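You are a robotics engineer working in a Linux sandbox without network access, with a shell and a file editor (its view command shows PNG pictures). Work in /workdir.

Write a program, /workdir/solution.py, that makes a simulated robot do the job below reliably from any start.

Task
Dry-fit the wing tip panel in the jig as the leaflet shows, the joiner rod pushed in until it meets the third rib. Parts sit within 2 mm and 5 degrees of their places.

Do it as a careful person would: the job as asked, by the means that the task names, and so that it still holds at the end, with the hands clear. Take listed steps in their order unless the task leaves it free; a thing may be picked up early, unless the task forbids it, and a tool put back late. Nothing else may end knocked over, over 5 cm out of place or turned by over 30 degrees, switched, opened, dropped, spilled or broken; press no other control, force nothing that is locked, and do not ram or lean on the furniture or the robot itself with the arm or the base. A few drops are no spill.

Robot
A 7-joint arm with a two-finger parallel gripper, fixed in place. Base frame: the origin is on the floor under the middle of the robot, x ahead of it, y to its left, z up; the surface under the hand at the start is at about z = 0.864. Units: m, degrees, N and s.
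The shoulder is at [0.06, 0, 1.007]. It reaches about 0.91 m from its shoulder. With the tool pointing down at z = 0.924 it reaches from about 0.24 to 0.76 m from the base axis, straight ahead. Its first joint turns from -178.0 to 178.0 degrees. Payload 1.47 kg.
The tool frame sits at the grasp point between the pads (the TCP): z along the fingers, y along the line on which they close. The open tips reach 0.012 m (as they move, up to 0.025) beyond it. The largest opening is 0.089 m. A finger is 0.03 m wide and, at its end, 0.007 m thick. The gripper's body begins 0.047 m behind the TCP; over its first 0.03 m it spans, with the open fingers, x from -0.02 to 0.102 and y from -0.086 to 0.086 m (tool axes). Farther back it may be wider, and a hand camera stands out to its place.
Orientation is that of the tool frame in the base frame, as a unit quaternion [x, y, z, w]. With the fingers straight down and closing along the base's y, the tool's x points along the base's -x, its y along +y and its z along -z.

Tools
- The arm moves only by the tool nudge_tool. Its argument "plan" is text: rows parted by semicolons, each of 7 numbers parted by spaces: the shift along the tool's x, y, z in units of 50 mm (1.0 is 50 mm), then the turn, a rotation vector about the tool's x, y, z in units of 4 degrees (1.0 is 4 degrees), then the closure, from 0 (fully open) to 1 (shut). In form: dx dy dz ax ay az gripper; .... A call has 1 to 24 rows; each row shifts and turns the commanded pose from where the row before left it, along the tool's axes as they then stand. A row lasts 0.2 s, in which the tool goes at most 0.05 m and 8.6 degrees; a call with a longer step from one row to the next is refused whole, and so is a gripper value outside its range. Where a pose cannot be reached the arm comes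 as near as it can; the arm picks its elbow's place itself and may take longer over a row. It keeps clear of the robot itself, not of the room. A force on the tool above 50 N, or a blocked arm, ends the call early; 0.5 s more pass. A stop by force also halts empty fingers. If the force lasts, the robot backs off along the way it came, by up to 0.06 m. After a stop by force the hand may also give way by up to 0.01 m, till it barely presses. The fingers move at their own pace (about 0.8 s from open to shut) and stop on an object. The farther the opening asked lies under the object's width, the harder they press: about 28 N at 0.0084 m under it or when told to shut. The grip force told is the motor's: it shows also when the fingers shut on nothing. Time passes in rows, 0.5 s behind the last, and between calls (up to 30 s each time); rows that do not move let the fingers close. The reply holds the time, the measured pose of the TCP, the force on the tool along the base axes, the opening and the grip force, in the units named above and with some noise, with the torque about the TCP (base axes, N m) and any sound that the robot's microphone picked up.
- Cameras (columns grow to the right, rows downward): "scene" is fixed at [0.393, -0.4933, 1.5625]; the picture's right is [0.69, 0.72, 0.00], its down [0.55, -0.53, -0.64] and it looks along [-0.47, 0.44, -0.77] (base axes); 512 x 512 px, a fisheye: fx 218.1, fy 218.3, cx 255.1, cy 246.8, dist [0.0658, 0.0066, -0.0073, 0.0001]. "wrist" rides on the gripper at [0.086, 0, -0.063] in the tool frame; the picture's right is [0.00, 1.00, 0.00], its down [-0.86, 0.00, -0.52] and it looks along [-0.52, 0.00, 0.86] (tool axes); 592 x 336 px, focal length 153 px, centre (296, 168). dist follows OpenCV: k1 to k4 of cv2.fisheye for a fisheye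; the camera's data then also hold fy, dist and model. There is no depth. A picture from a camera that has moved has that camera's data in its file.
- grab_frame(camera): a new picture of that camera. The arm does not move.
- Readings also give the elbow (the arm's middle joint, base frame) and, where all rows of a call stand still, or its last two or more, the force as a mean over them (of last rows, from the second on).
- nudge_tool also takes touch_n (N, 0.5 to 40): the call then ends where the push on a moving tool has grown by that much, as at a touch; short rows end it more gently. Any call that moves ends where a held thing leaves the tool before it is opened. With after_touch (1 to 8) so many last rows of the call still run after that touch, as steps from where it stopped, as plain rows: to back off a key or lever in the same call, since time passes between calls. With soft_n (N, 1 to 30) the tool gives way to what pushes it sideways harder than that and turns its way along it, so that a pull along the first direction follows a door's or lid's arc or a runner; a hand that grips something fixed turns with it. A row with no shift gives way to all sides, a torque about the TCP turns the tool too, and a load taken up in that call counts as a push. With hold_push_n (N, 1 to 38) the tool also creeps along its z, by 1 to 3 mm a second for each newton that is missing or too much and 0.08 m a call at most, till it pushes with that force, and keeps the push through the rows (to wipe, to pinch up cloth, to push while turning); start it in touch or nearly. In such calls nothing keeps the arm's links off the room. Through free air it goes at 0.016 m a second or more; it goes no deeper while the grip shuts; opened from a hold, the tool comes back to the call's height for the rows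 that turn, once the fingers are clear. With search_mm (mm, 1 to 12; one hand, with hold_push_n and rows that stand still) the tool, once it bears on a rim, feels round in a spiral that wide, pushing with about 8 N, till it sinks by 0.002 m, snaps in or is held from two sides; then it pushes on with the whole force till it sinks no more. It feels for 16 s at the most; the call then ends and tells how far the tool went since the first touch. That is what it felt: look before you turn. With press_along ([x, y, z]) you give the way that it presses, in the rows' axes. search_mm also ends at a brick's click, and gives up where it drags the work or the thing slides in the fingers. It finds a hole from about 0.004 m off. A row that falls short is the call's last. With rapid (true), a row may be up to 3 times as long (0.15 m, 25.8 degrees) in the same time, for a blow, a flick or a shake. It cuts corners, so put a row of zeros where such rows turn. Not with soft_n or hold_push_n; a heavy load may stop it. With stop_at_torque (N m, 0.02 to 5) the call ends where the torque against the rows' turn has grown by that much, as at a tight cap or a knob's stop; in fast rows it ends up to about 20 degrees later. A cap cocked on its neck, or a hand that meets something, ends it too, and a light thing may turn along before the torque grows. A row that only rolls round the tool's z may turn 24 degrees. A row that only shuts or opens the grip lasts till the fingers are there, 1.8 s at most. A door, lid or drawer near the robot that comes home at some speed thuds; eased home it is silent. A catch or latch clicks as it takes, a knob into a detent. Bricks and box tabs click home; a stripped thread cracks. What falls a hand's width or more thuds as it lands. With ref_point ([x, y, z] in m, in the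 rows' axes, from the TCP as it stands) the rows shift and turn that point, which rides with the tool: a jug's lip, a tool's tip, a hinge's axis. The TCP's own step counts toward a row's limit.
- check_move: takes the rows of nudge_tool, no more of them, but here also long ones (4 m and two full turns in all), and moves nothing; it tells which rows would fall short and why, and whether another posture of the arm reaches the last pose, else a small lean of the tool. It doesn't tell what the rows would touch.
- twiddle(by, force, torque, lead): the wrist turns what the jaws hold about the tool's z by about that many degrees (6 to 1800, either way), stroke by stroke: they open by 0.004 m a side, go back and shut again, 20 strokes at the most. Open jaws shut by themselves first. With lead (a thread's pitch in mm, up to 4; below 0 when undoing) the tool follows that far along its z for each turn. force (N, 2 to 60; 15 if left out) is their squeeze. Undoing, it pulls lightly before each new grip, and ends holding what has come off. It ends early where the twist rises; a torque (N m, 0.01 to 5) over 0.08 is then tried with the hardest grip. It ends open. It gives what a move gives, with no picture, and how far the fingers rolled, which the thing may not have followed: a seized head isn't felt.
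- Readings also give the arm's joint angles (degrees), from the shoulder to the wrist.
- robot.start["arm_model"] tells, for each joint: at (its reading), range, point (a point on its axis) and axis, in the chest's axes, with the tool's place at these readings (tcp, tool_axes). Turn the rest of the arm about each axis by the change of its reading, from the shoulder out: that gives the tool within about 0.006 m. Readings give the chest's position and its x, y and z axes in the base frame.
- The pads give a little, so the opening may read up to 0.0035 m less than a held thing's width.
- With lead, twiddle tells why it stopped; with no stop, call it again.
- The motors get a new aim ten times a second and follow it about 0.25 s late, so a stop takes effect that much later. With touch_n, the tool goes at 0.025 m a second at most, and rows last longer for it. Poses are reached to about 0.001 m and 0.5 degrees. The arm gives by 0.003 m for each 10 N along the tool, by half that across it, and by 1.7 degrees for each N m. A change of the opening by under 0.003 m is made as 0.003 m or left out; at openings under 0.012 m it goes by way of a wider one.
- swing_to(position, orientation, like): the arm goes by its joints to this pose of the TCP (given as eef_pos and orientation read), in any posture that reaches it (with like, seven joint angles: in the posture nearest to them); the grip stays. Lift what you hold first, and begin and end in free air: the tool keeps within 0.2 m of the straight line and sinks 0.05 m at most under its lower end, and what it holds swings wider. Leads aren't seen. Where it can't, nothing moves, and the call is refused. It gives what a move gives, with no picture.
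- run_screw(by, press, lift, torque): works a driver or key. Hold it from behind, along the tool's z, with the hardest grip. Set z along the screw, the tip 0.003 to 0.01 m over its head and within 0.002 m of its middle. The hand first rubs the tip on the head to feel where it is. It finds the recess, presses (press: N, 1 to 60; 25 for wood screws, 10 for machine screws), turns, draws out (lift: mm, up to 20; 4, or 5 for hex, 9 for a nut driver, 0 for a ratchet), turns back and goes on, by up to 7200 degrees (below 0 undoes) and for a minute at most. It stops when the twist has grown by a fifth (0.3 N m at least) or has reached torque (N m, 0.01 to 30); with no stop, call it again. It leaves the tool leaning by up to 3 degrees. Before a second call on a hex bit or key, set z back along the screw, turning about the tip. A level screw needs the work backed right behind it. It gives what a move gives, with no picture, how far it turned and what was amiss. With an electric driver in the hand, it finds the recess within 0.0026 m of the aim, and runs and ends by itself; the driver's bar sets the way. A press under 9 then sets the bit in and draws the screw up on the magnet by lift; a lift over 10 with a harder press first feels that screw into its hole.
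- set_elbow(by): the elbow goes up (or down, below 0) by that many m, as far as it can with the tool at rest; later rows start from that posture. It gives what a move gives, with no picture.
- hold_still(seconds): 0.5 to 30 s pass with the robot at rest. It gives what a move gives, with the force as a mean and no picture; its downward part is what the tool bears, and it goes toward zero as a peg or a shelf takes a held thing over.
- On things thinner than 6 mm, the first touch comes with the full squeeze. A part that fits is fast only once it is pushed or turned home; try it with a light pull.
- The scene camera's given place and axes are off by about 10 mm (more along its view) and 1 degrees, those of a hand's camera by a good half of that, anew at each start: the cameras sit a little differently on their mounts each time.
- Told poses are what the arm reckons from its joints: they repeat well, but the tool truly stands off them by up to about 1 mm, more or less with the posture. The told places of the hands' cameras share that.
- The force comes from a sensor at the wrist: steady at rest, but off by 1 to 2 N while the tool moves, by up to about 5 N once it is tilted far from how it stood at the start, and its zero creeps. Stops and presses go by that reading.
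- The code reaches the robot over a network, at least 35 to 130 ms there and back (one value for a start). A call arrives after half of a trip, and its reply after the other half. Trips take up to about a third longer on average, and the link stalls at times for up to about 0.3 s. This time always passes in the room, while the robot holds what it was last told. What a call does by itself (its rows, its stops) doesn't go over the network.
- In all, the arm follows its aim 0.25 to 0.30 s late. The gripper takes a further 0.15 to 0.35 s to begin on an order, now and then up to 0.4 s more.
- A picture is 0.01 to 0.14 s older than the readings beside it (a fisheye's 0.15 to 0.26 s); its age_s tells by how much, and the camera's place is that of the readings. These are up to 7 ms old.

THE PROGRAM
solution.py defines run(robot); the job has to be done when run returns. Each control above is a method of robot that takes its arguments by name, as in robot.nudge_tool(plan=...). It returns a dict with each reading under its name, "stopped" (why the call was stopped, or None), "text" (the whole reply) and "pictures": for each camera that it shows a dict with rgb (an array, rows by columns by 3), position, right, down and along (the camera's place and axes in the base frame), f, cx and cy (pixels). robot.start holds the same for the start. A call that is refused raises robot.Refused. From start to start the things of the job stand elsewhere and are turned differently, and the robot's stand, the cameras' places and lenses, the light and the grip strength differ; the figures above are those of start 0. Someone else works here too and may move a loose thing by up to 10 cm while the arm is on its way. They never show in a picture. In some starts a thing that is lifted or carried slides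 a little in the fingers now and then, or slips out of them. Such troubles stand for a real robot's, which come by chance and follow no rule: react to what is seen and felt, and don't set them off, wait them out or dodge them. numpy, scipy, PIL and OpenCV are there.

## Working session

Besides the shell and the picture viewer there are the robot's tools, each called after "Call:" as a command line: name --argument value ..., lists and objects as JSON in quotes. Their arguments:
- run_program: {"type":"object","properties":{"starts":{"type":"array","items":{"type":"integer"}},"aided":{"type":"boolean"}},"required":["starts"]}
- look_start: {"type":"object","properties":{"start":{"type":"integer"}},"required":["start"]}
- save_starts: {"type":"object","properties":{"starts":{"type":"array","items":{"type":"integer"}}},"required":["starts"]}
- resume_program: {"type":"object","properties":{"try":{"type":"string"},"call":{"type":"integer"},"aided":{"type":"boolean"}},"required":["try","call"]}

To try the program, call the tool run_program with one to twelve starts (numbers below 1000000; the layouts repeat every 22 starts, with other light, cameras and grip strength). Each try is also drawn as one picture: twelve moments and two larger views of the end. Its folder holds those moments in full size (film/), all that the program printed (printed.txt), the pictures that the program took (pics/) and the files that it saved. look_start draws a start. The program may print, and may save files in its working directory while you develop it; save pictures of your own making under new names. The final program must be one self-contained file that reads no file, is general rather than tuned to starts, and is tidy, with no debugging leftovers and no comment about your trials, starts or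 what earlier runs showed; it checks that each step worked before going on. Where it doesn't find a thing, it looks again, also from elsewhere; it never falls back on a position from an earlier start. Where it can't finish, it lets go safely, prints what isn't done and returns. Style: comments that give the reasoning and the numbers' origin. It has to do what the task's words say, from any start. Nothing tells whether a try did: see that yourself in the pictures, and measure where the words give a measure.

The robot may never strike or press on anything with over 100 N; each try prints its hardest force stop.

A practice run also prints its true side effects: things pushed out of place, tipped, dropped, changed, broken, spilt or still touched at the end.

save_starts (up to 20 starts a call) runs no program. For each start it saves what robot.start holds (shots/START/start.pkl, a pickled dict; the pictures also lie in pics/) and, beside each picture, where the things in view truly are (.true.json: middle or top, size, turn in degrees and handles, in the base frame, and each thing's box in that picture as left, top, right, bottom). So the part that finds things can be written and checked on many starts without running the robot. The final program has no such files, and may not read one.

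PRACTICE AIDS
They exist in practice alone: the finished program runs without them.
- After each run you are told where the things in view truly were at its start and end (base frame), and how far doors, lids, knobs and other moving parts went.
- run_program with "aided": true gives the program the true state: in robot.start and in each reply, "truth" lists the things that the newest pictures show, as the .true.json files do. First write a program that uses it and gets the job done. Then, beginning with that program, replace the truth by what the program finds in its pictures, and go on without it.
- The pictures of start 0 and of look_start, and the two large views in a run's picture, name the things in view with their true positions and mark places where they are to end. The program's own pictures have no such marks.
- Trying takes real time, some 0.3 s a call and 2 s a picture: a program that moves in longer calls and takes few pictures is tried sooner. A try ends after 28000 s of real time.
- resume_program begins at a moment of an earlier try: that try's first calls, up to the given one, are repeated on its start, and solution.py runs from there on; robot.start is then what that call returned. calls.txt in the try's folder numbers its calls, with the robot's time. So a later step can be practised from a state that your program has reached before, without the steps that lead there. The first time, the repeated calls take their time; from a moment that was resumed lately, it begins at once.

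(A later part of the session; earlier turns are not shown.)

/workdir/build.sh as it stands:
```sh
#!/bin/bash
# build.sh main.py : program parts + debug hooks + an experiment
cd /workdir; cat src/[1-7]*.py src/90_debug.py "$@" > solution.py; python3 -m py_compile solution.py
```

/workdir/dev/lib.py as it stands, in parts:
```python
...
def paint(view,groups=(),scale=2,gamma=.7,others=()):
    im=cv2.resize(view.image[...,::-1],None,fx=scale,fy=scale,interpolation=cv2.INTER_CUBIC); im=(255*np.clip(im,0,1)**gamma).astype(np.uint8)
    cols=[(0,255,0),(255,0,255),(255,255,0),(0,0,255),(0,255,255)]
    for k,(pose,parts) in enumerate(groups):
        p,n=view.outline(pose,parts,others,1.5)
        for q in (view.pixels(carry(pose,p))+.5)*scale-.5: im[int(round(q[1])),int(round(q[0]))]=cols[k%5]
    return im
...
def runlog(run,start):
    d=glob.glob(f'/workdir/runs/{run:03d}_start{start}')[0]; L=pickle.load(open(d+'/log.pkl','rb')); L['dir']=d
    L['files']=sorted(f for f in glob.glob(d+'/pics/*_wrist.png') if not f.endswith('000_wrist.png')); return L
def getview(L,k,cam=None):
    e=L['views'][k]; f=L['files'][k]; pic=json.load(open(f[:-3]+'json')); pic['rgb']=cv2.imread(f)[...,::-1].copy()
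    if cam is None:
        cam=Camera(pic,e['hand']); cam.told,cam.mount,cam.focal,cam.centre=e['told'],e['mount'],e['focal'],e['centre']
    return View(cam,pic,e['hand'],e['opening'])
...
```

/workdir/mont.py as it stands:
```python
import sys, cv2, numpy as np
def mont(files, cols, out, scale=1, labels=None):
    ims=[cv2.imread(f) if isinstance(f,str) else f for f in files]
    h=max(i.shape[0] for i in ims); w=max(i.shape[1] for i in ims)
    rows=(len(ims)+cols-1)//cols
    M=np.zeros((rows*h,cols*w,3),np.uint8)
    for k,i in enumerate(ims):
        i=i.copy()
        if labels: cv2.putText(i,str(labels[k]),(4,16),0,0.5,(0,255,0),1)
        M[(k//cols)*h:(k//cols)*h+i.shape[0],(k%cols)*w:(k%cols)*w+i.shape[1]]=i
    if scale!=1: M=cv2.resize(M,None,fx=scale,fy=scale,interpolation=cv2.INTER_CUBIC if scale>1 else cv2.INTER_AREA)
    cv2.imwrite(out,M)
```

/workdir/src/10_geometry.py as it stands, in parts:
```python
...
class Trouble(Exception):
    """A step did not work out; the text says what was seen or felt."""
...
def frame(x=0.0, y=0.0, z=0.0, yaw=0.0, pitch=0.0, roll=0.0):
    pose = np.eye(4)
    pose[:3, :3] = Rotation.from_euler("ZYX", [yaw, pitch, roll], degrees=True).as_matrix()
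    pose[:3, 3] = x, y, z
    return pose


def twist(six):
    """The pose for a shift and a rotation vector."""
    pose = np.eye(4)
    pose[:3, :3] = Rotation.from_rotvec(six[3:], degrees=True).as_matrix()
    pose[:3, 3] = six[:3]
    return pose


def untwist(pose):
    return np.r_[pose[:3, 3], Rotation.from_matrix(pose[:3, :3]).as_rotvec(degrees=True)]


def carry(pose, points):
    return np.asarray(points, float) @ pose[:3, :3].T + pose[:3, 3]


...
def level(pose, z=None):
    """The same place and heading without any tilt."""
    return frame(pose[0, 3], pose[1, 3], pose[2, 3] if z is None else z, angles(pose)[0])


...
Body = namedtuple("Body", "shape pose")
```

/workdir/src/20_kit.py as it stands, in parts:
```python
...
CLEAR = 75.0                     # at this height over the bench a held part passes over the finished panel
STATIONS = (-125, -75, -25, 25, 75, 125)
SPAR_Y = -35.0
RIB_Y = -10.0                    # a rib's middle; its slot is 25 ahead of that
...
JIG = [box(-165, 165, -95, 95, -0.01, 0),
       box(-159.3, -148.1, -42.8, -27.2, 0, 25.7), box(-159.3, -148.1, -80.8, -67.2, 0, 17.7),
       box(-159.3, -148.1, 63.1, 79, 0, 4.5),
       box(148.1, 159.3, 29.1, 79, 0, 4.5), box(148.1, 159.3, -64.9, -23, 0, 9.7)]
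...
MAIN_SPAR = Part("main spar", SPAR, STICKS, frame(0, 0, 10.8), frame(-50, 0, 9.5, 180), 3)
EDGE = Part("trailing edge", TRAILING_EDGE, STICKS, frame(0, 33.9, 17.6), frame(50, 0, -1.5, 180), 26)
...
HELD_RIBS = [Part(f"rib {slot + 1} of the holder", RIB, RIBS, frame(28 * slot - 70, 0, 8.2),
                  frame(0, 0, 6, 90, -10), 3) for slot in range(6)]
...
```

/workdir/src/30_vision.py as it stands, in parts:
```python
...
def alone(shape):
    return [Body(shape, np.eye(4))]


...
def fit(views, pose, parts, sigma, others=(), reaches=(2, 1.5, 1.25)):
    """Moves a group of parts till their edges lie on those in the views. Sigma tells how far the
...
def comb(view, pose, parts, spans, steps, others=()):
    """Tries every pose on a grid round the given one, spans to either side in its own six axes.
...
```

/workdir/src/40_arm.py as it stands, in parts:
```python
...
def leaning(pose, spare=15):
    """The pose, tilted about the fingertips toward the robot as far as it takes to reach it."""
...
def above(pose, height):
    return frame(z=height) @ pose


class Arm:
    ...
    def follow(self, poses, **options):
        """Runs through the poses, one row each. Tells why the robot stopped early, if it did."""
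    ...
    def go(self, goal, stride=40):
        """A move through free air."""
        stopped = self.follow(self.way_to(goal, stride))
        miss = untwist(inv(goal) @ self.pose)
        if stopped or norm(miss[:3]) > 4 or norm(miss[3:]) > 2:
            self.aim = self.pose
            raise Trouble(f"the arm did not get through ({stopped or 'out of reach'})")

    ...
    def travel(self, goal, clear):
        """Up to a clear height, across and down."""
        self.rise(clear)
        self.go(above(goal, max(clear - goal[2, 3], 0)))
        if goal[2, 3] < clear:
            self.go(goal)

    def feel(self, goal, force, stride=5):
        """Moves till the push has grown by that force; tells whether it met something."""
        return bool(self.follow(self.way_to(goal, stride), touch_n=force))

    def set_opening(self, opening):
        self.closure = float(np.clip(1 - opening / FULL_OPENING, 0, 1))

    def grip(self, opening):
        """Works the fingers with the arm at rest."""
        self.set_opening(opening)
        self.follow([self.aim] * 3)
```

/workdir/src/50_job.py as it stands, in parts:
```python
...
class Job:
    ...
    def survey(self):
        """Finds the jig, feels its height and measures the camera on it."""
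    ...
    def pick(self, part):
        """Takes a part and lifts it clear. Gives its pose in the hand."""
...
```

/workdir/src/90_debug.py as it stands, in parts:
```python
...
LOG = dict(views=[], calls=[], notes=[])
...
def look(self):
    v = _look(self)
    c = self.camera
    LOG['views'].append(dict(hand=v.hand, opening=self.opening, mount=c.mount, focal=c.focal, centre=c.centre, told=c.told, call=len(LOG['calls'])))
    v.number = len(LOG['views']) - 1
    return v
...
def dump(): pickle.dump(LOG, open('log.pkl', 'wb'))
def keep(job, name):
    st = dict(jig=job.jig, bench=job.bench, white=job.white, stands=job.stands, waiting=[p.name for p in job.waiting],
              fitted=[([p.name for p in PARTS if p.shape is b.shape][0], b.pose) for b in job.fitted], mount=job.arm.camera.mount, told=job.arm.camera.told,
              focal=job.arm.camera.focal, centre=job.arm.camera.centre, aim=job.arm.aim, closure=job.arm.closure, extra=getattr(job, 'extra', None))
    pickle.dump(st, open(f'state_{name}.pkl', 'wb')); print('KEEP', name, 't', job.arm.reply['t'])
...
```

Call:
resume_program --try "014_start8" --call 24

```text
start 8: the program ran to its end; ended at 70 s after 27 calls; force stops 0; side effects: wj spar is still touched; picture: runs/016_start8/film.png
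truly, at the start (base frame, m): slotted main spar middle [0.132, 0.476, 0.884], turned -50.0 degrees; notched trailing edge middle [0.158, 0.498, 0.886], turned -50.0 degrees; bored root rib middle [0.398, 0.259, 0.886], turned -56.0 degrees; bored root rib middle [0.351, 0.329, 0.886], turned -56.0 degrees; outer rib middle [0.335, 0.352, 0.886], turned -56.0 degrees; outer rib middle [0.366, 0.306, 0.886], turned -56.0 degrees; outer rib middle [0.382, 0.283, 0.886], turned -56.0 degrees; outer rib middle [0.413, 0.236, 0.886], turned -56.0 degrees; slotted tip block middle [0.059, 0.777, 0.877], turned 130.0 degrees; leading edge dowel middle [0.096, 0.446, 0.883], turned -50.0 degrees; square top spar middle [0.114, 0.461, 0.883], turned -50.0 degrees; carbon joiner rod middle [-0.058, 0.635, 0.884], turned -32.0 degrees; stick rest middle [0.131, 0.475, 0.873], turned -50.0 degrees; joiner rest middle [-0.058, 0.636, 0.873], turned -32.0 degrees
truly, at the end (base frame, m): slotted main spar middle [0.246, 0.568, 0.923], turned -45.0 degrees; notched trailing edge middle [0.158, 0.498, 0.886], turned -50.0 degrees; bored root rib middle [0.398, 0.259, 0.886], turned -56.0 degrees; bored root rib middle [0.351, 0.329, 0.886], turned -56.0 degrees; outer rib middle [0.335, 0.352, 0.886], turned -56.0 degrees; outer rib middle [0.366, 0.306, 0.886], turned -56.0 degrees; outer rib middle [0.382, 0.283, 0.886], turned -56.0 degrees; slotted tip block middle [0.059, 0.777, 0.877], turned 130.0 degrees; leading edge dowel middle [0.096, 0.446, 0.883], turned -50.0 degrees; square top spar middle [0.114, 0.461, 0.883], turned -50.0 degrees; carbon joiner rod middle [-0.058, 0.635, 0.884], turned -32.0 degrees; stick rest middle [0.131, 0.475, 0.873], turned -50.0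 degrees; joiner rest middle [-0.058, 0.636, 0.873], turned -32.0 degrees; wing panel leaflet middle [0.476, 0.717, 1.179], turned -45.0 degrees; waxed paper carton middle [0.544, 0.573, 0.889], turned -51.0 degrees; rib holder middle [0.372, 0.293, 0.872], turned -56.0 degrees
31.2   6.9  78.   -4.1  70.8 -56.2]
z+1 [ 0.02  0.16 -0.4 ] [0.02 0.16 2.6 ] [ 71.3  31.2   6.9  77.8  -4.1  71.  -56.2]
z+1 [-0.18 -0.14 -0.4 ] [-0.18 -0.14  3.6 ] [ 71.3  31.2   6.9  77.7  -4.1  71.2 -56.2]
z+1 [ 0.22  0.06 -0.3 ] [0.22 0.06 4.7 ] [ 71.3  31.2   6.9  77.5  -4.1  71.3 -56.2]
z+1 [ 0.22 -0.14 -0.3 ] [ 0.22 -0.14  5.7 ] [ 71.3  31.2   6.9  77.4  -4.1  71.5 -56.2]
z+.3 [ 0.22 -0.14 -0.5 ] [ 0.22 -0.14  5.8 ] [ 71.3  31.2   6.9  77.4  -4.1  71.5 -56.2]
z+.3 [ 0.22 -0.14 -0.8 ] [ 0.22 -0.14  5.8 ] [ 71.3  31.2   6.9  77.4  -4.1  71.5 -56.2]
z+.3 [ 0.32 -0.04 -0.2 ] [ 0.32 -0.04  6.7 ] [ 71.3  31.1   6.9  77.3  -4.1  71.6 -56.2]
z+.3 [ 0.32 -0.04 -0.6 ] [ 0.32 -0.04  6.6 ] [ 71.3  31.1   6.9  77.3  -4.1  71.6 -56.2]
x+.2 [ 0.12 -0.04 -0.6 ] [ 0.32 -0.04  6.6 ] [ 71.3  31.1   6.9  77.3  -4.1  71.6 -56.2]
x+.2 [-0.08 -0.04 -0.6 ] [ 0.32 -0.04  6.6 ] [ 71.3  31.1   6.9  77.3  -4.1  71.6 -56.2]
x+.2 [-0.28 -0.04 -0.6 ] [ 0.32 -0.04  6.6 ] [ 71.3  31.1   6.9  77.3  -4.1  71.6 -56.2]
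x+.2 [-0.48 -0.04 -0.6 ] [ 0.32 -0.04  6.6 ] [ 71.3  31.1   6.9  77.3  -4.1  71.6 -56.2]
x+.2 [-0.68 -0.04 -0.6 ] [ 0.32 -0.04  6.6 ] [ 71.3  31.1   6.9  77.3  -4.1  71.6 -56.2]
x+.2 [ 0.32  0.16 -0.7 ] [1.52 0.16 6.5 ] [ 71.2  31.2   6.9  77.1  -4.1  71.7 -56.3]
x+.2 [ 0.02  0.16 -0.7 ] [1.42 0.16 6.5 ] [ 71.2  31.2   6.9  77.1  -4.1  71.7 -56.3]
x+.2 [-0.18  0.16 -0.7 ] [1.42 0.16 6.5 ] [ 71.2  31.2   6.9  77.1  -4.1  71.7 -56.3]
z-3 t [-0.18  0.36 -1.1 ] [1.42 0.36 3.1 ] [ 71.2  31.3   6.9  77.5  -4.1  71.2 -56.3]
z-3 t [-0.08  0.36 -0.4 ] [1.52 0.36 0.8 ] [ 71.1  31.4   6.9  77.8  -4.1  70.9 -56.3]
z-3 t [-0.08  0.16 -0.6 ] [ 1.52  0.16 -2.4 ] [ 71.1  31.5   7.   78.2  -4.1  70.4 -56.2]
z-3 t [-0.18  0.06 -0.5 ] [ 1.42  0.06 -5.3 ] [ 71.1  31.5   7.   78.6  -4.2  69.9 -56.2]
z+3 soft [-0.18 -0.04  0.1 ] [ 1.42 -0.04 -1.7 ] [ 71.1  31.4   7.   78.3  -4.2  70.4 -56.2]
z+3 soft [-0.28 -0.04 -1.  ] [ 1.32 -0.04  0.2 ] [ 71.1  31.4   7.1  78.   -4.2  70.7 -56.2]
z+3 soft [ 0.02 -0.14 -0.4 ] [ 1.62 -0.14  3.8 ] [ 71.   31.2   7.1  77.6  -4.2  71.2 -56.2]
t: 70.1
eef_pos: [0.2101, 0.604, 0.9481]
orientation: [0.385, 0.923, 0.002, 0.002]
contact_force: [-0.2, -0.2, 0.0]
torque: [0.03, -0.02, 0.0]
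grip_width: 0.003
grasp_force: 22.2
joint angles: [71.0, 31.2, 7.1, 77.6, -4.2, 71.2, -56.2]
elbow: [0.1181, 0.1881, 1.23]
joints allow a turn about the tool's z of: [250.0, -130.0]
chest position: [0.0001, 0.0, 1.007]
chest axes: [[1.0, 0.0, 0.0], [0.0, 1.0, 0.0], [0.0, 0.0, 1.0]]
```

```bash
cd /workdir; cat > src/60_fit.py <<'E'

    # ------------------------------------------------------------ setting parts into the jig

    def present(self, part, held, place, height):
        """Holds a part over its place and looks at it, and at the jig, from there. The arm's small
        errors change with its posture, so both are taken from this one picture."""
        arm = self.arm
        arm.travel(leaning(above(self.jig @ place, height) @ part.grip), self.bench + CLEAR)
        view = arm.look()
        clamped = [Body(part.shape, inv(part.grip))]
        x, _, z, _, pitch, _ = untwist(held @ part.grip)
        expected = view.hand @ frame(x, 0, z, pitch=pitch)
        pose, score = comb(view, expected, clamped, (6, 0, 4, 0, 4, 0), 0.5)
        seen = fit([view], expected, clamped, (1, 0.4, 0.4, 0.3, 0.4, 0.3))
        print('   in hand', untwist(inv(expected) @ seen.pose), seen.support, 'comb', untwist(inv(expected) @ pose)[::2], score, arm.opening)
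        load = Body(part.shape, seen.pose @ inv(part.grip))
        built = [Body(body.shape, self.jig @ body.pose) for body in self.fitted]
        jig = fit([view], self.jig, alone(JIG), (1, 1, 0.5, 0.1, 0.1, 0.3), [load, *built])
        print('   jig', untwist(inv(self.jig) @ jig.pose), jig.support)
        return view, level(jig.pose, self.jig[2, 3]), inv(view.hand) @ load.pose

    def offset(self, goal, held):
        return untwist(inv(goal) @ self.arm.pose @ held)

    def sweep(self, about, move, force=4):
        """Bears lightly on what is in the way and slides to and fro, so that an edge drops into its gap.
        Move is a shift and turn in the frame about; the slide ends where the gap's wall stops it."""
        arm = self.arm
        start = above(arm.aim, -1)
        arm.follow([start])
        poses = [about @ twist(share * np.array(move, float)) @ inv(about) @ start
                 for share in (0.5, 1, 0.5, 0, -0.5, -1, -0.5, 0)]
        stopped = arm.follow(poses, touch_n=force)
        print('      sweep', move, bool(stopped), about[:3, :3].T @ arm.force)

    def seat(self, goal, held, stages, within=1.2):
        """Lowers a held part straight down till it is within that much of its goal. The stages tell
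        how to search at each height that it may stop at: (lowest height, frame, moves)."""
        arm = self.arm
        for attempt in range(12):
            height = self.offset(goal, held)[2]
            touched = arm.feel(above(arm.aim, -height - 2), 2)
            height = self.offset(goal, held)[2]
            print('    down', touched, self.offset(goal, held), goal[:3, :3].T @ arm.force, goal[:3, :3].T @ arm.torque)
            if height < within:
                return
            about, moves = next((about, moves) for lowest, about, moves in stages if height > lowest)
            self.sweep(goal @ about, moves[attempt % len(moves)])
        raise Trouble("it does not go down")

    def release(self, part, place):
        arm = self.arm
        arm.grip(part.width + 10)
        arm.go(above(arm.aim, 25), 10)
        self.fitted.append(Body(part.shape, place))

    def fit_spar(self):
        arm, part, place = self.arm, MAIN_SPAR, frame(0, SPAR_Y)
        view, jig, held = self.present(part, self.pick(part), place, 30)
        goal = jig @ place
        # The root post is taller than the stop at the tip, so the spar can be run up to it first.
        arm.go(goal @ frame(3, 0, 30) @ inv(held))
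        arm.feel(goal @ frame(3, 0, 14) @ inv(held), 2)
        arm.feel(goal @ frame(-4, 0, 14) @ inv(held), 1.5)
        print('    post', self.offset(goal, held))
        arm.go(goal @ frame(self.offset(goal, held)[0] + 0.5, 0, 14) @ inv(held))
        self.seat(goal, held, [(0, frame(), [(2, 0, 0, 0, 0, 0), (0, 2, 0, 0, 0, 0)])])
        self.release(part, place)

    def fit_edge(self):
        arm, part, place = self.arm, EDGE, frame(0, 72)
        view, jig, held = self.present(part, self.pick(part), place, 14)
        # Front edge first: tilted like that it comes down behind the front guides with its tail still high.
        goal = jig @ place @ frame(0, -11.5, 1.7, roll=8) @ frame(0, 13)
        arm.go(above(goal, 8) @ inv(held))
        self.seat(goal, held, [(0, frame(), [(2.5, 0, 0, 0, 0, 0)])], 1.3)
        arm.go(above(arm.aim, 0.5))
        arm.feel(jig @ frame(0, -5) @ inv(jig) @ arm.aim, 4)
        print('    guides', self.offset(goal, held), goal[:3, :3].T @ arm.force, goal[:3, :3].T @ arm.torque)
        self.release(part, place)

    def fit_rib(self, part, station):
        arm, place = self.arm, frame(station, RIB_Y)
        view, jig, held = self.present(part, self.pick(part), place, 24)
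        # Spar and trailing edge have some play, so the rib is aimed at slot and notch as they lie.
        others = [Body(part.shape, view.hand @ held), Body(JIG, jig)] + [Body(b.shape, jig @ b.pose) for b in self.fitted[2:]]
        spar, edge = (fit([view], jig @ body.pose, alone(body.shape), (0.6, 0.3, 0.2, 0.2, 0.05, 0.15), others)
                      for body in self.fitted[:2])
        slot, notch = carry(inv(jig) @ spar.pose, [station, 0, 0]), carry(inv(jig) @ edge.pose, [station, -10, 0])
        print('   slot', slot - [station, SPAR_Y, 0], spar.support, 'notch', notch - [station, 62, 0], edge.support)
        yaw = -np.degrees(np.arctan2(*(notch - slot)[:2]))
        goal = jig @ frame(*slot[:2], 0, yaw) @ frame(0, 25)
        arm.go(above(goal, 22) @ inv(held))
        self.seat(goal, held, [(13, frame(), [(2.5, 0, 0, 0, 0, 0)]),
                               (0, frame(0, -25), [(0, 2, 0, 0, 0, 0), (0, 0, 0, 0, 0, 1.5)])])
        self.release(part, place)
E
cat > exp/e5.py <<'E'
def run(robot):
    job = Job(robot); arm = job.arm; quiet()
    try:
        job.survey(); J = job.jig; LOG['jig'] = J; keep(job, 'survey')
        job.fit_spar(); keep(job, 'spar')
        job.fit_edge(); keep(job, 'edge')
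        for part, x in zip([HELD_RIBS[k] for k in (1, 4, 0, 2, 3, 5)], STATIONS):
            job.fit_rib(part, x); keep(job, f'rib{x}')
        arm.set_opening(88); arm.travel(leaning(J @ frame(0, -60, 110, 90)), job.bench + CLEAR); arm.look()
    except Exception: traceback.print_exc(); print(traceback.format_exc())
    dump()
E
cat >> src/90_debug.py <<'E'
import builtins
def quiet():
    out = open('notes.txt', 'w')
    def say(*a): builtins.print(*[round(float(x), 2) if isinstance(x, (float, np.floating)) else x for x in a], file=out, flush=True)
    globals()['print'] = say
E
./build.sh exp/e5.py
```

```text
(no output)
```

Call:
run_program --starts '[0,8]' --aided true

```text
start 0: the program ran to its end; ended at 292 s after 217 calls; force stops 0; side effects: none; picture: runs/017_start0/film.png
truly, at the start (base frame, m): slotted main spar middle [0.282, 0.33, 0.884], turned -48.0 degrees; notched trailing edge middle [0.307, 0.353, 0.886], turned -48.0 degrees; bored root rib middle [0.566, 0.118, 0.886], turned -72.0 degrees; bored root rib middle [0.54, 0.198, 0.886], turned -72.0 degrees; outer rib middle [0.532, 0.225, 0.886], turned -72.0 degrees; outer rib middle [0.549, 0.172, 0.886], turned -72.0 degrees; outer rib middle [0.558, 0.145, 0.886], turned -72.0 degrees; outer rib middle [0.575, 0.092, 0.886], turned -72.0 degrees; slotted tip block middle [0.028, 0.746, 0.877], turned 132.0 degrees; leading edge dowel middle [0.246, 0.299, 0.883], turned -48.0 degrees; square top spar middle [0.264, 0.314, 0.883], turned -48.0 degrees; carbon joiner rod middle [0.146, 0.624, 0.884], turned -19.0 degrees; rib holder middle [0.551, 0.158, 0.872], turned -72.0 degrees; stick rest middle [0.28, 0.329, 0.873], turned -48.0 degrees; wing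 panel leaflet middle [0.617, 0.576, 1.179], turned -45.0 degrees; waxed paper carton middle [0.686, 0.432, 0.889], turned -51.0 degrees
truly, at the end (base frame, m): slotted main spar middle [0.386, 0.428, 0.889], turned -45.0 degrees; notched trailing edge middle [0.461, 0.504, 0.884], turned -45.0 degrees; bored root rib middle [0.35, 0.498, 0.893], turned -45.0 degrees; bored root rib middle [0.315, 0.533, 0.893], turned -45.0 degrees; outer rib middle [0.386, 0.463, 0.893], turned -45.0 degrees; outer rib middle [0.421, 0.428, 0.893], turned -45.0 degrees; outer rib middle [0.456, 0.393, 0.893], turned -45.0 degrees; outer rib middle [0.492, 0.357, 0.893], turned -45.0 degrees; leading edge dowel middle [0.246, 0.299, 0.883], turned -48.0 degrees; square top spar middle [0.264, 0.314, 0.883], turned -48.0 degrees; carbon joiner rod middle [0.146, 0.624, 0.884], turned -19.0 degrees; waxed paper carton middle [0.686, 0.432, 0.889], turned -51.0 degrees; rib holder middle [0.551, 0.158, 0.872], turned -72.0 degrees; stick rest middle [0.28, 0.329, 0.873], turned -48.0 degrees; upper right workbench drawer middle [0.354, 0.399, 0.72], slid to 0.0 (shut 0.0, open 0.3); wing panel leaflet middle [0.617, 0.576, 1.179], turned -45.0 degrees
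truly, parts that move: upper right workbench drawer slides from 0 (shut) to 300 (open) mm: 0 at the start, 0 to 0 on the way, 0 at the end; lower right workbench drawer slides from 0 (shut) to 300 (open) mm: 0 at the start, 0 to 0 on the way, 0 at the end
Traceback (most recent call last):
  File "solution.py", line 897, in run
    job.fit_rib(part, x); keep(job, f'rib{x}')
    ~~~~~~~~~~~^^^^^^^^^
  File "solution.py", line 850, in fit_rib
    self.release(part, place)
    ~~~~~~~~~~~~^^^^^^^^^^^^^
  File "solution.py", line 808, in release
    arm.go(above(arm.aim, 25), 10)
    ~~~~~~^^^^^^^^^^^^^^^^^^^^^^^^
  File "solution.py", line 584, in go
    raise Trouble(f"the arm did not get through ({stopped or 'out of reach'})")
<run_path>.Trouble: the arm did not get through (out of reach)

start 8: the program ran to its end; ended at 290 s after 201 calls; force stops 0; side effects: none; picture: runs/017_start8/film.png
truly, at the start (base frame, m): slotted main spar middle [0.132, 0.476, 0.884], turned -50.0 degrees; notched trailing edge middle [0.158, 0.498, 0.886], turned -50.0 degrees; bored root rib middle [0.398, 0.259, 0.886], turned -56.0 degrees; bored root rib middle [0.351, 0.329, 0.886], turned -56.0 degrees; outer rib middle [0.335, 0.352, 0.886], turned -56.0 degrees; outer rib middle [0.366, 0.306, 0.886], turned -56.0 degrees; outer rib middle [0.382, 0.283, 0.886], turned -56.0 degrees; outer rib middle [0.413, 0.236, 0.886], turned -56.0 degrees; slotted tip block middle [0.059, 0.777, 0.877], turned 130.0 degrees; leading edge dowel middle [0.096, 0.446, 0.883], turned -50.0 degrees; square top spar middle [0.114, 0.461, 0.883], turned -50.0 degrees; carbon joiner rod middle [-0.058, 0.635, 0.884], turned -32.0 degrees; stick rest middle [0.131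, 0.475, 0.873], turned -50.0 degrees; joiner rest middle [-0.058, 0.636, 0.873], turned -32.0 degrees
truly, at the end (base frame, m): slotted main spar middle [0.244, 0.569, 0.889], turned -45.0 degrees; notched trailing edge middle [0.32, 0.645, 0.884], turned -45.0 degrees; bored root rib middle [0.209, 0.64, 0.893], turned -45.0 degrees; bored root rib middle [0.173, 0.675, 0.893], turned -45.0 degrees; outer rib middle [0.244, 0.605, 0.893], turned -45.0 degrees; outer rib middle [0.279, 0.569, 0.893], turned -45.0 degrees; outer rib middle [0.315, 0.534, 0.893], turned -45.0 degrees; outer rib middle [0.35, 0.499, 0.893], turned -45.0 degrees; slotted tip block middle [0.059, 0.777, 0.877], turned 130.0 degrees; leading edge dowel middle [0.095, 0.446, 0.883], turned -50.0 degrees; square top spar middle [0.113, 0.461, 0.883], turned -50.0 degrees; carbon joiner rod middle [-0.058, 0.635, 0.884], turned -32.0 degrees; stick rest middle [0.13, 0.475, 0.873], turned -50.0 degrees; wing panel leaflet middle [0.476, 0.717, 1.179], turned -45.0 degrees; rib holder middle [0.371, 0.295, 0.872], turned -57.0 degrees; joiner rest middle [-0.058, 0.636, 0.873], turned -32.0 degrees
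```

```bash
cd /workdir; cut -c1-150 runs/017_start0/notes.txt | grep -v "stand\|   part\|lifted\|  jig"; cat > /tmp/a.py <<'E'
exec(open('/workdir/dev/lib.py').read())
L=runlog(17,0)
for c in L['calls'][-5:]: print(c['eef_pos'],c['orientation'],c['grip_width'],c['contact_force'],c['joint angles'],c['stopped'])
L=runlog(17,8); cv2.imwrite('v/a.png',paint(getview(L,len(L['views'])-1),scale=2))
E
python3 /tmp/a.py
```

```text
KEEP survey t 27.9
   grip 2.9 [-0.1 -0.1  0.7] [-0.16 -0.22 -0.39  0.11 -0.1   0.05]
   in hand [ 0.09  0.01 -0.29  0.13  0.41 -0.08] 0.85 comb [-0.  -2.5 -2. ] 0.53 2.9
    post [-0.77  0.92 13.61 -0.14  0.11  0.32]
    down True [-0.56 -0.01 -0.48 -0.11 -0.26  0.21] [-0.07 -0.64  1.1 ] [-0.   -0.16 -0.09]
KEEP spar t 55.7
   grip 26.0 [-0.3 -0.4  0.4] [ 0.1  -0.19 -0.24  0.22 -0.26 -0.01]
   in hand [ 0.36 -0.1  -0.37 -0.4  -0.09 -0.05] 0.97 comb [ 0.5 -0.5 -0. ] 0.52 26.0
    down True [-0.2  -0.22  0.28 -0.09 -0.02  0.1 ] [ 0.14 -0.16  0.93] [ 0.01 -0.    0.  ]
    guides [ 0.04 -1.64  0.44  0.07 -0.1  -0.05] [-0.14  0.84 -0.12] [ 0.07 -0.04 -0.05]
KEEP edge t 77.8
   grip 2.9 [ 0.  -0.3  0.3] [-0.21 -0.33 -0.61  0.24 -0.24  0.15]
   in hand [-0.28 -0.03  0.06 -0.06 -0.02 -0.09] 0.93 comb [ 0. -4.  4.] 0.73 2.9
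   slot [-0.66 -0.08 -0.08] 0.92 notch [-0.13  0.19 -0.1 ] 0.79
    down True [ 0.27 -0.64  8.14 -0.14  0.01 -0.05] [0.42 0.   0.6 ] [-0.    0.03  0.01]
      sweep (0, 2, 0, 0, 0, 0) True [-0.    0.42  0.4 ]
    down True [ 0.08 -0.38  0.24 -0.03 -0.03 -0.06] [ 0.14 -0.57  0.6 ] [0.11 0.03 0.  ]
KEEP rib-125 t 107.8
   grip 2.9 [ 0.  -0.1  0.2] [ 1.78  0.05 -0.36  0.39  0.12  0.11]
   in hand [ 0.1   0.13  0.51  0.12 -0.15 -0.21] 0.96 comb [-0. -4.  4.] 0.74 2.9
   slot [-0.3  -0.45  0.07] 0.92 notch [-0.05  0.2  -0.  ] 0.84
    down True [-0.1   0.4   7.45  0.24  0.21  0.23] [ 0.21 -0.21  0.3 ] [0.02 0.04 0.  ]
      sweep (0, 2, 0, 0, 0, 0) False [0.14 0.   0.1 ]
    down True [-0.02  0.62  4.44 -0.01  0.19  0.23] [ 0.21 -0.35  0.  ] [0.06 0.02 0.  ]
      sweep (0, 0, 0, 0, 0, 1.5) False [ 0.42 -0.57  0.  ]
    down True [-0.14 -0.17  2.54  0.09  0.17 -0.03] [-0.07 -0.21  0.5 ] [ 0.03 -0.01 -0.01]
      sweep (0, 2, 0, 0, 0, 0) True [-0.07  0.64  0.4 ]
    down True [ 0.   -0.45  1.34  0.09  0.17 -0.03] [ 0.28 -0.42  0.1 ] [0.09 0.04 0.01]
      sweep (0, 0, 0, 0, 0, 1.5) False [ 0.21 -0.21  0.3 ]
    down True [ 0.11 -0.32  0.74 -0.06  0.11 -0.04] [ 0.14 -0.14  0.6 ] [-0.01  0.01  0.  ]
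KEEP rib-75 t 145.4
   grip 3.2 [-0.1 -0.1  0.2] [ 1.43  0.66 -0.4   0.01  0.1   0.18]
   in hand [ 0.43 -0.1   0.14  0.26 -0.09  0.18] 0.92 comb [-6.   1.5  4. ] 0.46 3.2
   slot [ 0.45 -0.42  0.11] 0.94 notch [ 0.02  0.44 -0.1 ] 0.8
    down True [ 0.03  0.95  7.62 -0.16 -0.19  0.19] [ 0.21 -0.64  1.1 ] [0.06 0.04 0.  ]
      sweep (0, 2, 0, 0, 0, 0) False [ 0.14 -0.43  2.4 ]
    down True [-0.48  0.77  6.23  0.03 -0.03  0.21] [-0.5  -0.07  0.7 ] [ 0.03 -0.07 -0.01]
      sweep (0, 0, 0, 0, 0, 1.5) False [0.   0.14 0.2 ]
    down True [-0.32  1.11  6.14  0.14 -0.06  0.1 ] [-0.14  0.    0.4 ] [ 0.08 -0.01 -0.01]
      sweep (0, 2, 0, 0, 0, 0) True [ 0.21 -0.21  1.2 ]
    down True [-0.41  1.12  6.13  0.03 -0.01  0.06] [ 0.07 -0.78  1.3 ] [0.11 0.01 0.  ]
      sweep (0, 0, 0, 0, 0, 1.5) False [-0.21 -0.21  0.4 ]
    down True [ 0.19  1.05 -0.07 -0.12 -0.09  0.2 ] [-0.07 -0.21  0.7 ] [-0.01 -0.01 -0.01]
KEEP rib-25 t 181.7
   grip 3.2 [0.  0.1 0.6] [ 0.99  0.04 -0.28  0.29 -0.01  0.19]
   in hand [-0.12 -0.03  0.16  0.14 -0.1   0.02] 0.88 comb [-6.  -2.5 -3.5] 0.44 3.2
   slot [ 0.39  0.29 -0.25] 0.91 notch [ 0.36  0.22 -0.35] 0.87
    down True [-0.22  0.68  6.92  0.04 -0.16  0.28] [-0.07 -0.07  0.3 ] [-0.01 -0.02  0.  ]
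      sweep (0, 2, 0, 0, 0, 0) True [ 0.07 -0.21  0.5 ]
    down True [-0.25  0.25  5.8  -0.36 -0.24  0.27] [-0.07  0.35  0.1 ] [-0.04 -0.01 -0.01]
      sweep (0, 0, 0, 0, 0, 1.5) False [-0.21  0.07  0.2 ]
    down True [ 0.    0.61 -0.19 -0.22 -0.17  0.13] [-0.   -0.14  1.1 ] [0.02 0.01 0.  ]
KEEP rib25 t 208.8
   grip 3.2 [0.3 0.3 0.8] [0.88 0.19 0.05 0.13 0.12 0.07]
   in hand [ 0.27 -0.14  0.08  0.15 -0.06  0.15] 0.71 comb [-6.   0.5  3. ] 0.43 3.2
   slot [ 0.95  0.11 -0.45] 0.92 notch [ 0.47  0.3  -0.41] 0.93
    down True [-0.13  0.72  7.79  0.    0.14 -0.08] [-0.   -0.71  1.1 ] [ 0.02  0.02 -0.01]
      sweep (0, 2, 0, 0, 0, 0) False [-0.28 -0.14  0.5 ]
    down True [ 0.03  0.77 -0.2   0.11  0.1  -0.08] [-0.14  0.    1.  ] [ 0.08 -0.04 -0.01]
KEEP rib75 t 234.1
   grip 3.2 [0.1 0.4 0.4] [ 1.17 -0.26 -0.3   0.05  0.1   0.18]
   in hand [ 0.37 -0.07  0.09  0.09 -0.06 -0.03] 0.79 comb [-2.  -0.5  0.5] 0.43 3.2
   slot [ 1.    0.35 -0.37] 0.93 notch [-0.01  0.36 -0.59] 0.98
    down True [ 0.59  0.13  8.3  -0.27  0.04  0.15] [ 0.42 -0.15  0.3 ] [0.01 0.06 0.  ]
      sweep (0, 2, 0, 0, 0, 0) True [-0.22 -0.49  0.5 ]
    down True [ 0.52  0.48  7.2  -0.27  0.04  0.15] [-0.08 -0.64  0.9 ] [ 0.02 -0.01 -0.01]
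      sweep (0, 0, 0, 0, 0, 1.5) False [-0.08 -0.49  3.5 ]
    down True [ 0.3   0.14  7.01 -0.25 -0.21  0.02] [-0.21 -0.21  2.1 ] [-0.08 -0.02 -0.02]
      sweep (0, 2, 0, 0, 0, 0) True [-0.29 -0.28  0.9 ]
    down True [ 0.28  0.37  6.8  -0.36 -0.15 -0.13] [-0.71 -0.13  0.4 ] [ 0.02 -0.09 -0.03]
      sweep (0, 0, 0, 0, 0, 1.5) False [-1.13  0.15  0.7 ]
    down True [ 0.03  0.2   6.43  0.11 -0.26  0.27] [-1.14 -0.41  1.3 ] [-0.03 -0.04 -0.04]
      sweep (0, 2, 0, 0, 0, 0) True [-1.14 -0.69  2.4 ]
    down True [-0.27 -0.13  6.11 -0.25 -0.23  0.27] [-0.78 -0.2   1.3 ] [-0.01 -0.04 -0.03]
      sweep (0, 0, 0, 0, 0, 1.5) False [-2.55 -0.68  0.1 ]
    down True [-0.4   0.09  4.42  0.03  0.15  0.31] [-1.7 -0.4  0.1] [ 0.01 -0.02 -0.05]
      sweep (0, 2, 0, 0, 0, 0) True [-1.35 -0.34  0.2 ]
    down True [-0.53  0.09  3.71 -0.23  0.14  0.15] [-1.13 -0.27  0.1 ] [-0.01  0.   -0.04]
      sweep (0, 0, 0, 0, 0, 1.5) False [-2.48 -0.04  0.2 ]
    down True [-0.35 -0.01  3.3  -0.3  -0.31  0.01] [-1.63 -0.33  0.2 ] [ 0.02 -0.02 -0.04]
      sweep (0, 2, 0, 0, 0, 0) True [-1.43 -0.97  1.2 ]
    down True [-0.23  0.01  2.51 -0.11 -0.13 -0.13] [-0.92 -0.48  0.2 ] [ 0.01  0.01 -0.03]
      sweep (0, 0, 0, 0, 0, 1.5) False [-1.98 -0.26  0.4 ]
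    down True [-0.26 -0.    2.   -0.27  0.05  0.04] [-1.63 -0.48  0.2 ] [ 0.01 -0.03 -0.05]
      sweep (0, 2, 0, 0, 0, 0) True [-1.28 -0.83  0.7 ]
    down True [-0.34  0.11  1.1  -0.32 -0.05 -0.12] [-0.93 -0.77  0.3 ] [ 0.06  0.01 -0.02]
Traceback (most recent call last):
  File "solution.py", line 897, in run
    job.fit_rib(part, x); keep(job, f'rib{x}')
    ~~~~~~~~~~~^^^^^^^^^
  File "solution.py", line 850, in fit_rib
    self.release(part, place)
    ~~~~~~~~~~~~^^^^^^^^^^^^^
  File "solution.py", line 808, in release
    arm.go(above(arm.aim, 25), 10)
    ~~~~~~^^^^^^^^^^^^^^^^^^^^^^^^
  File "solution.py", line 584, in go
    raise Trouble(f"the arm did not get through ({stopped or 'out of reach'})")
<run_path>.Trouble: the arm did not get through (out of reach)
Traceback (most recent call last):
  File "/tmp/a.py", line 1, in <module>
    exec(open('/workdir/dev/lib.py').read())
    ~~~~^^^^^^^^^^^^^^^^^^^^^^^^^^^^^^^^^^^^
  File "<string>", line 5, in <module>
  File "/workdir/src/60_fit.py", line 4
    def present(self, part, held, place, height):
IndentationError: unexpected indent
```

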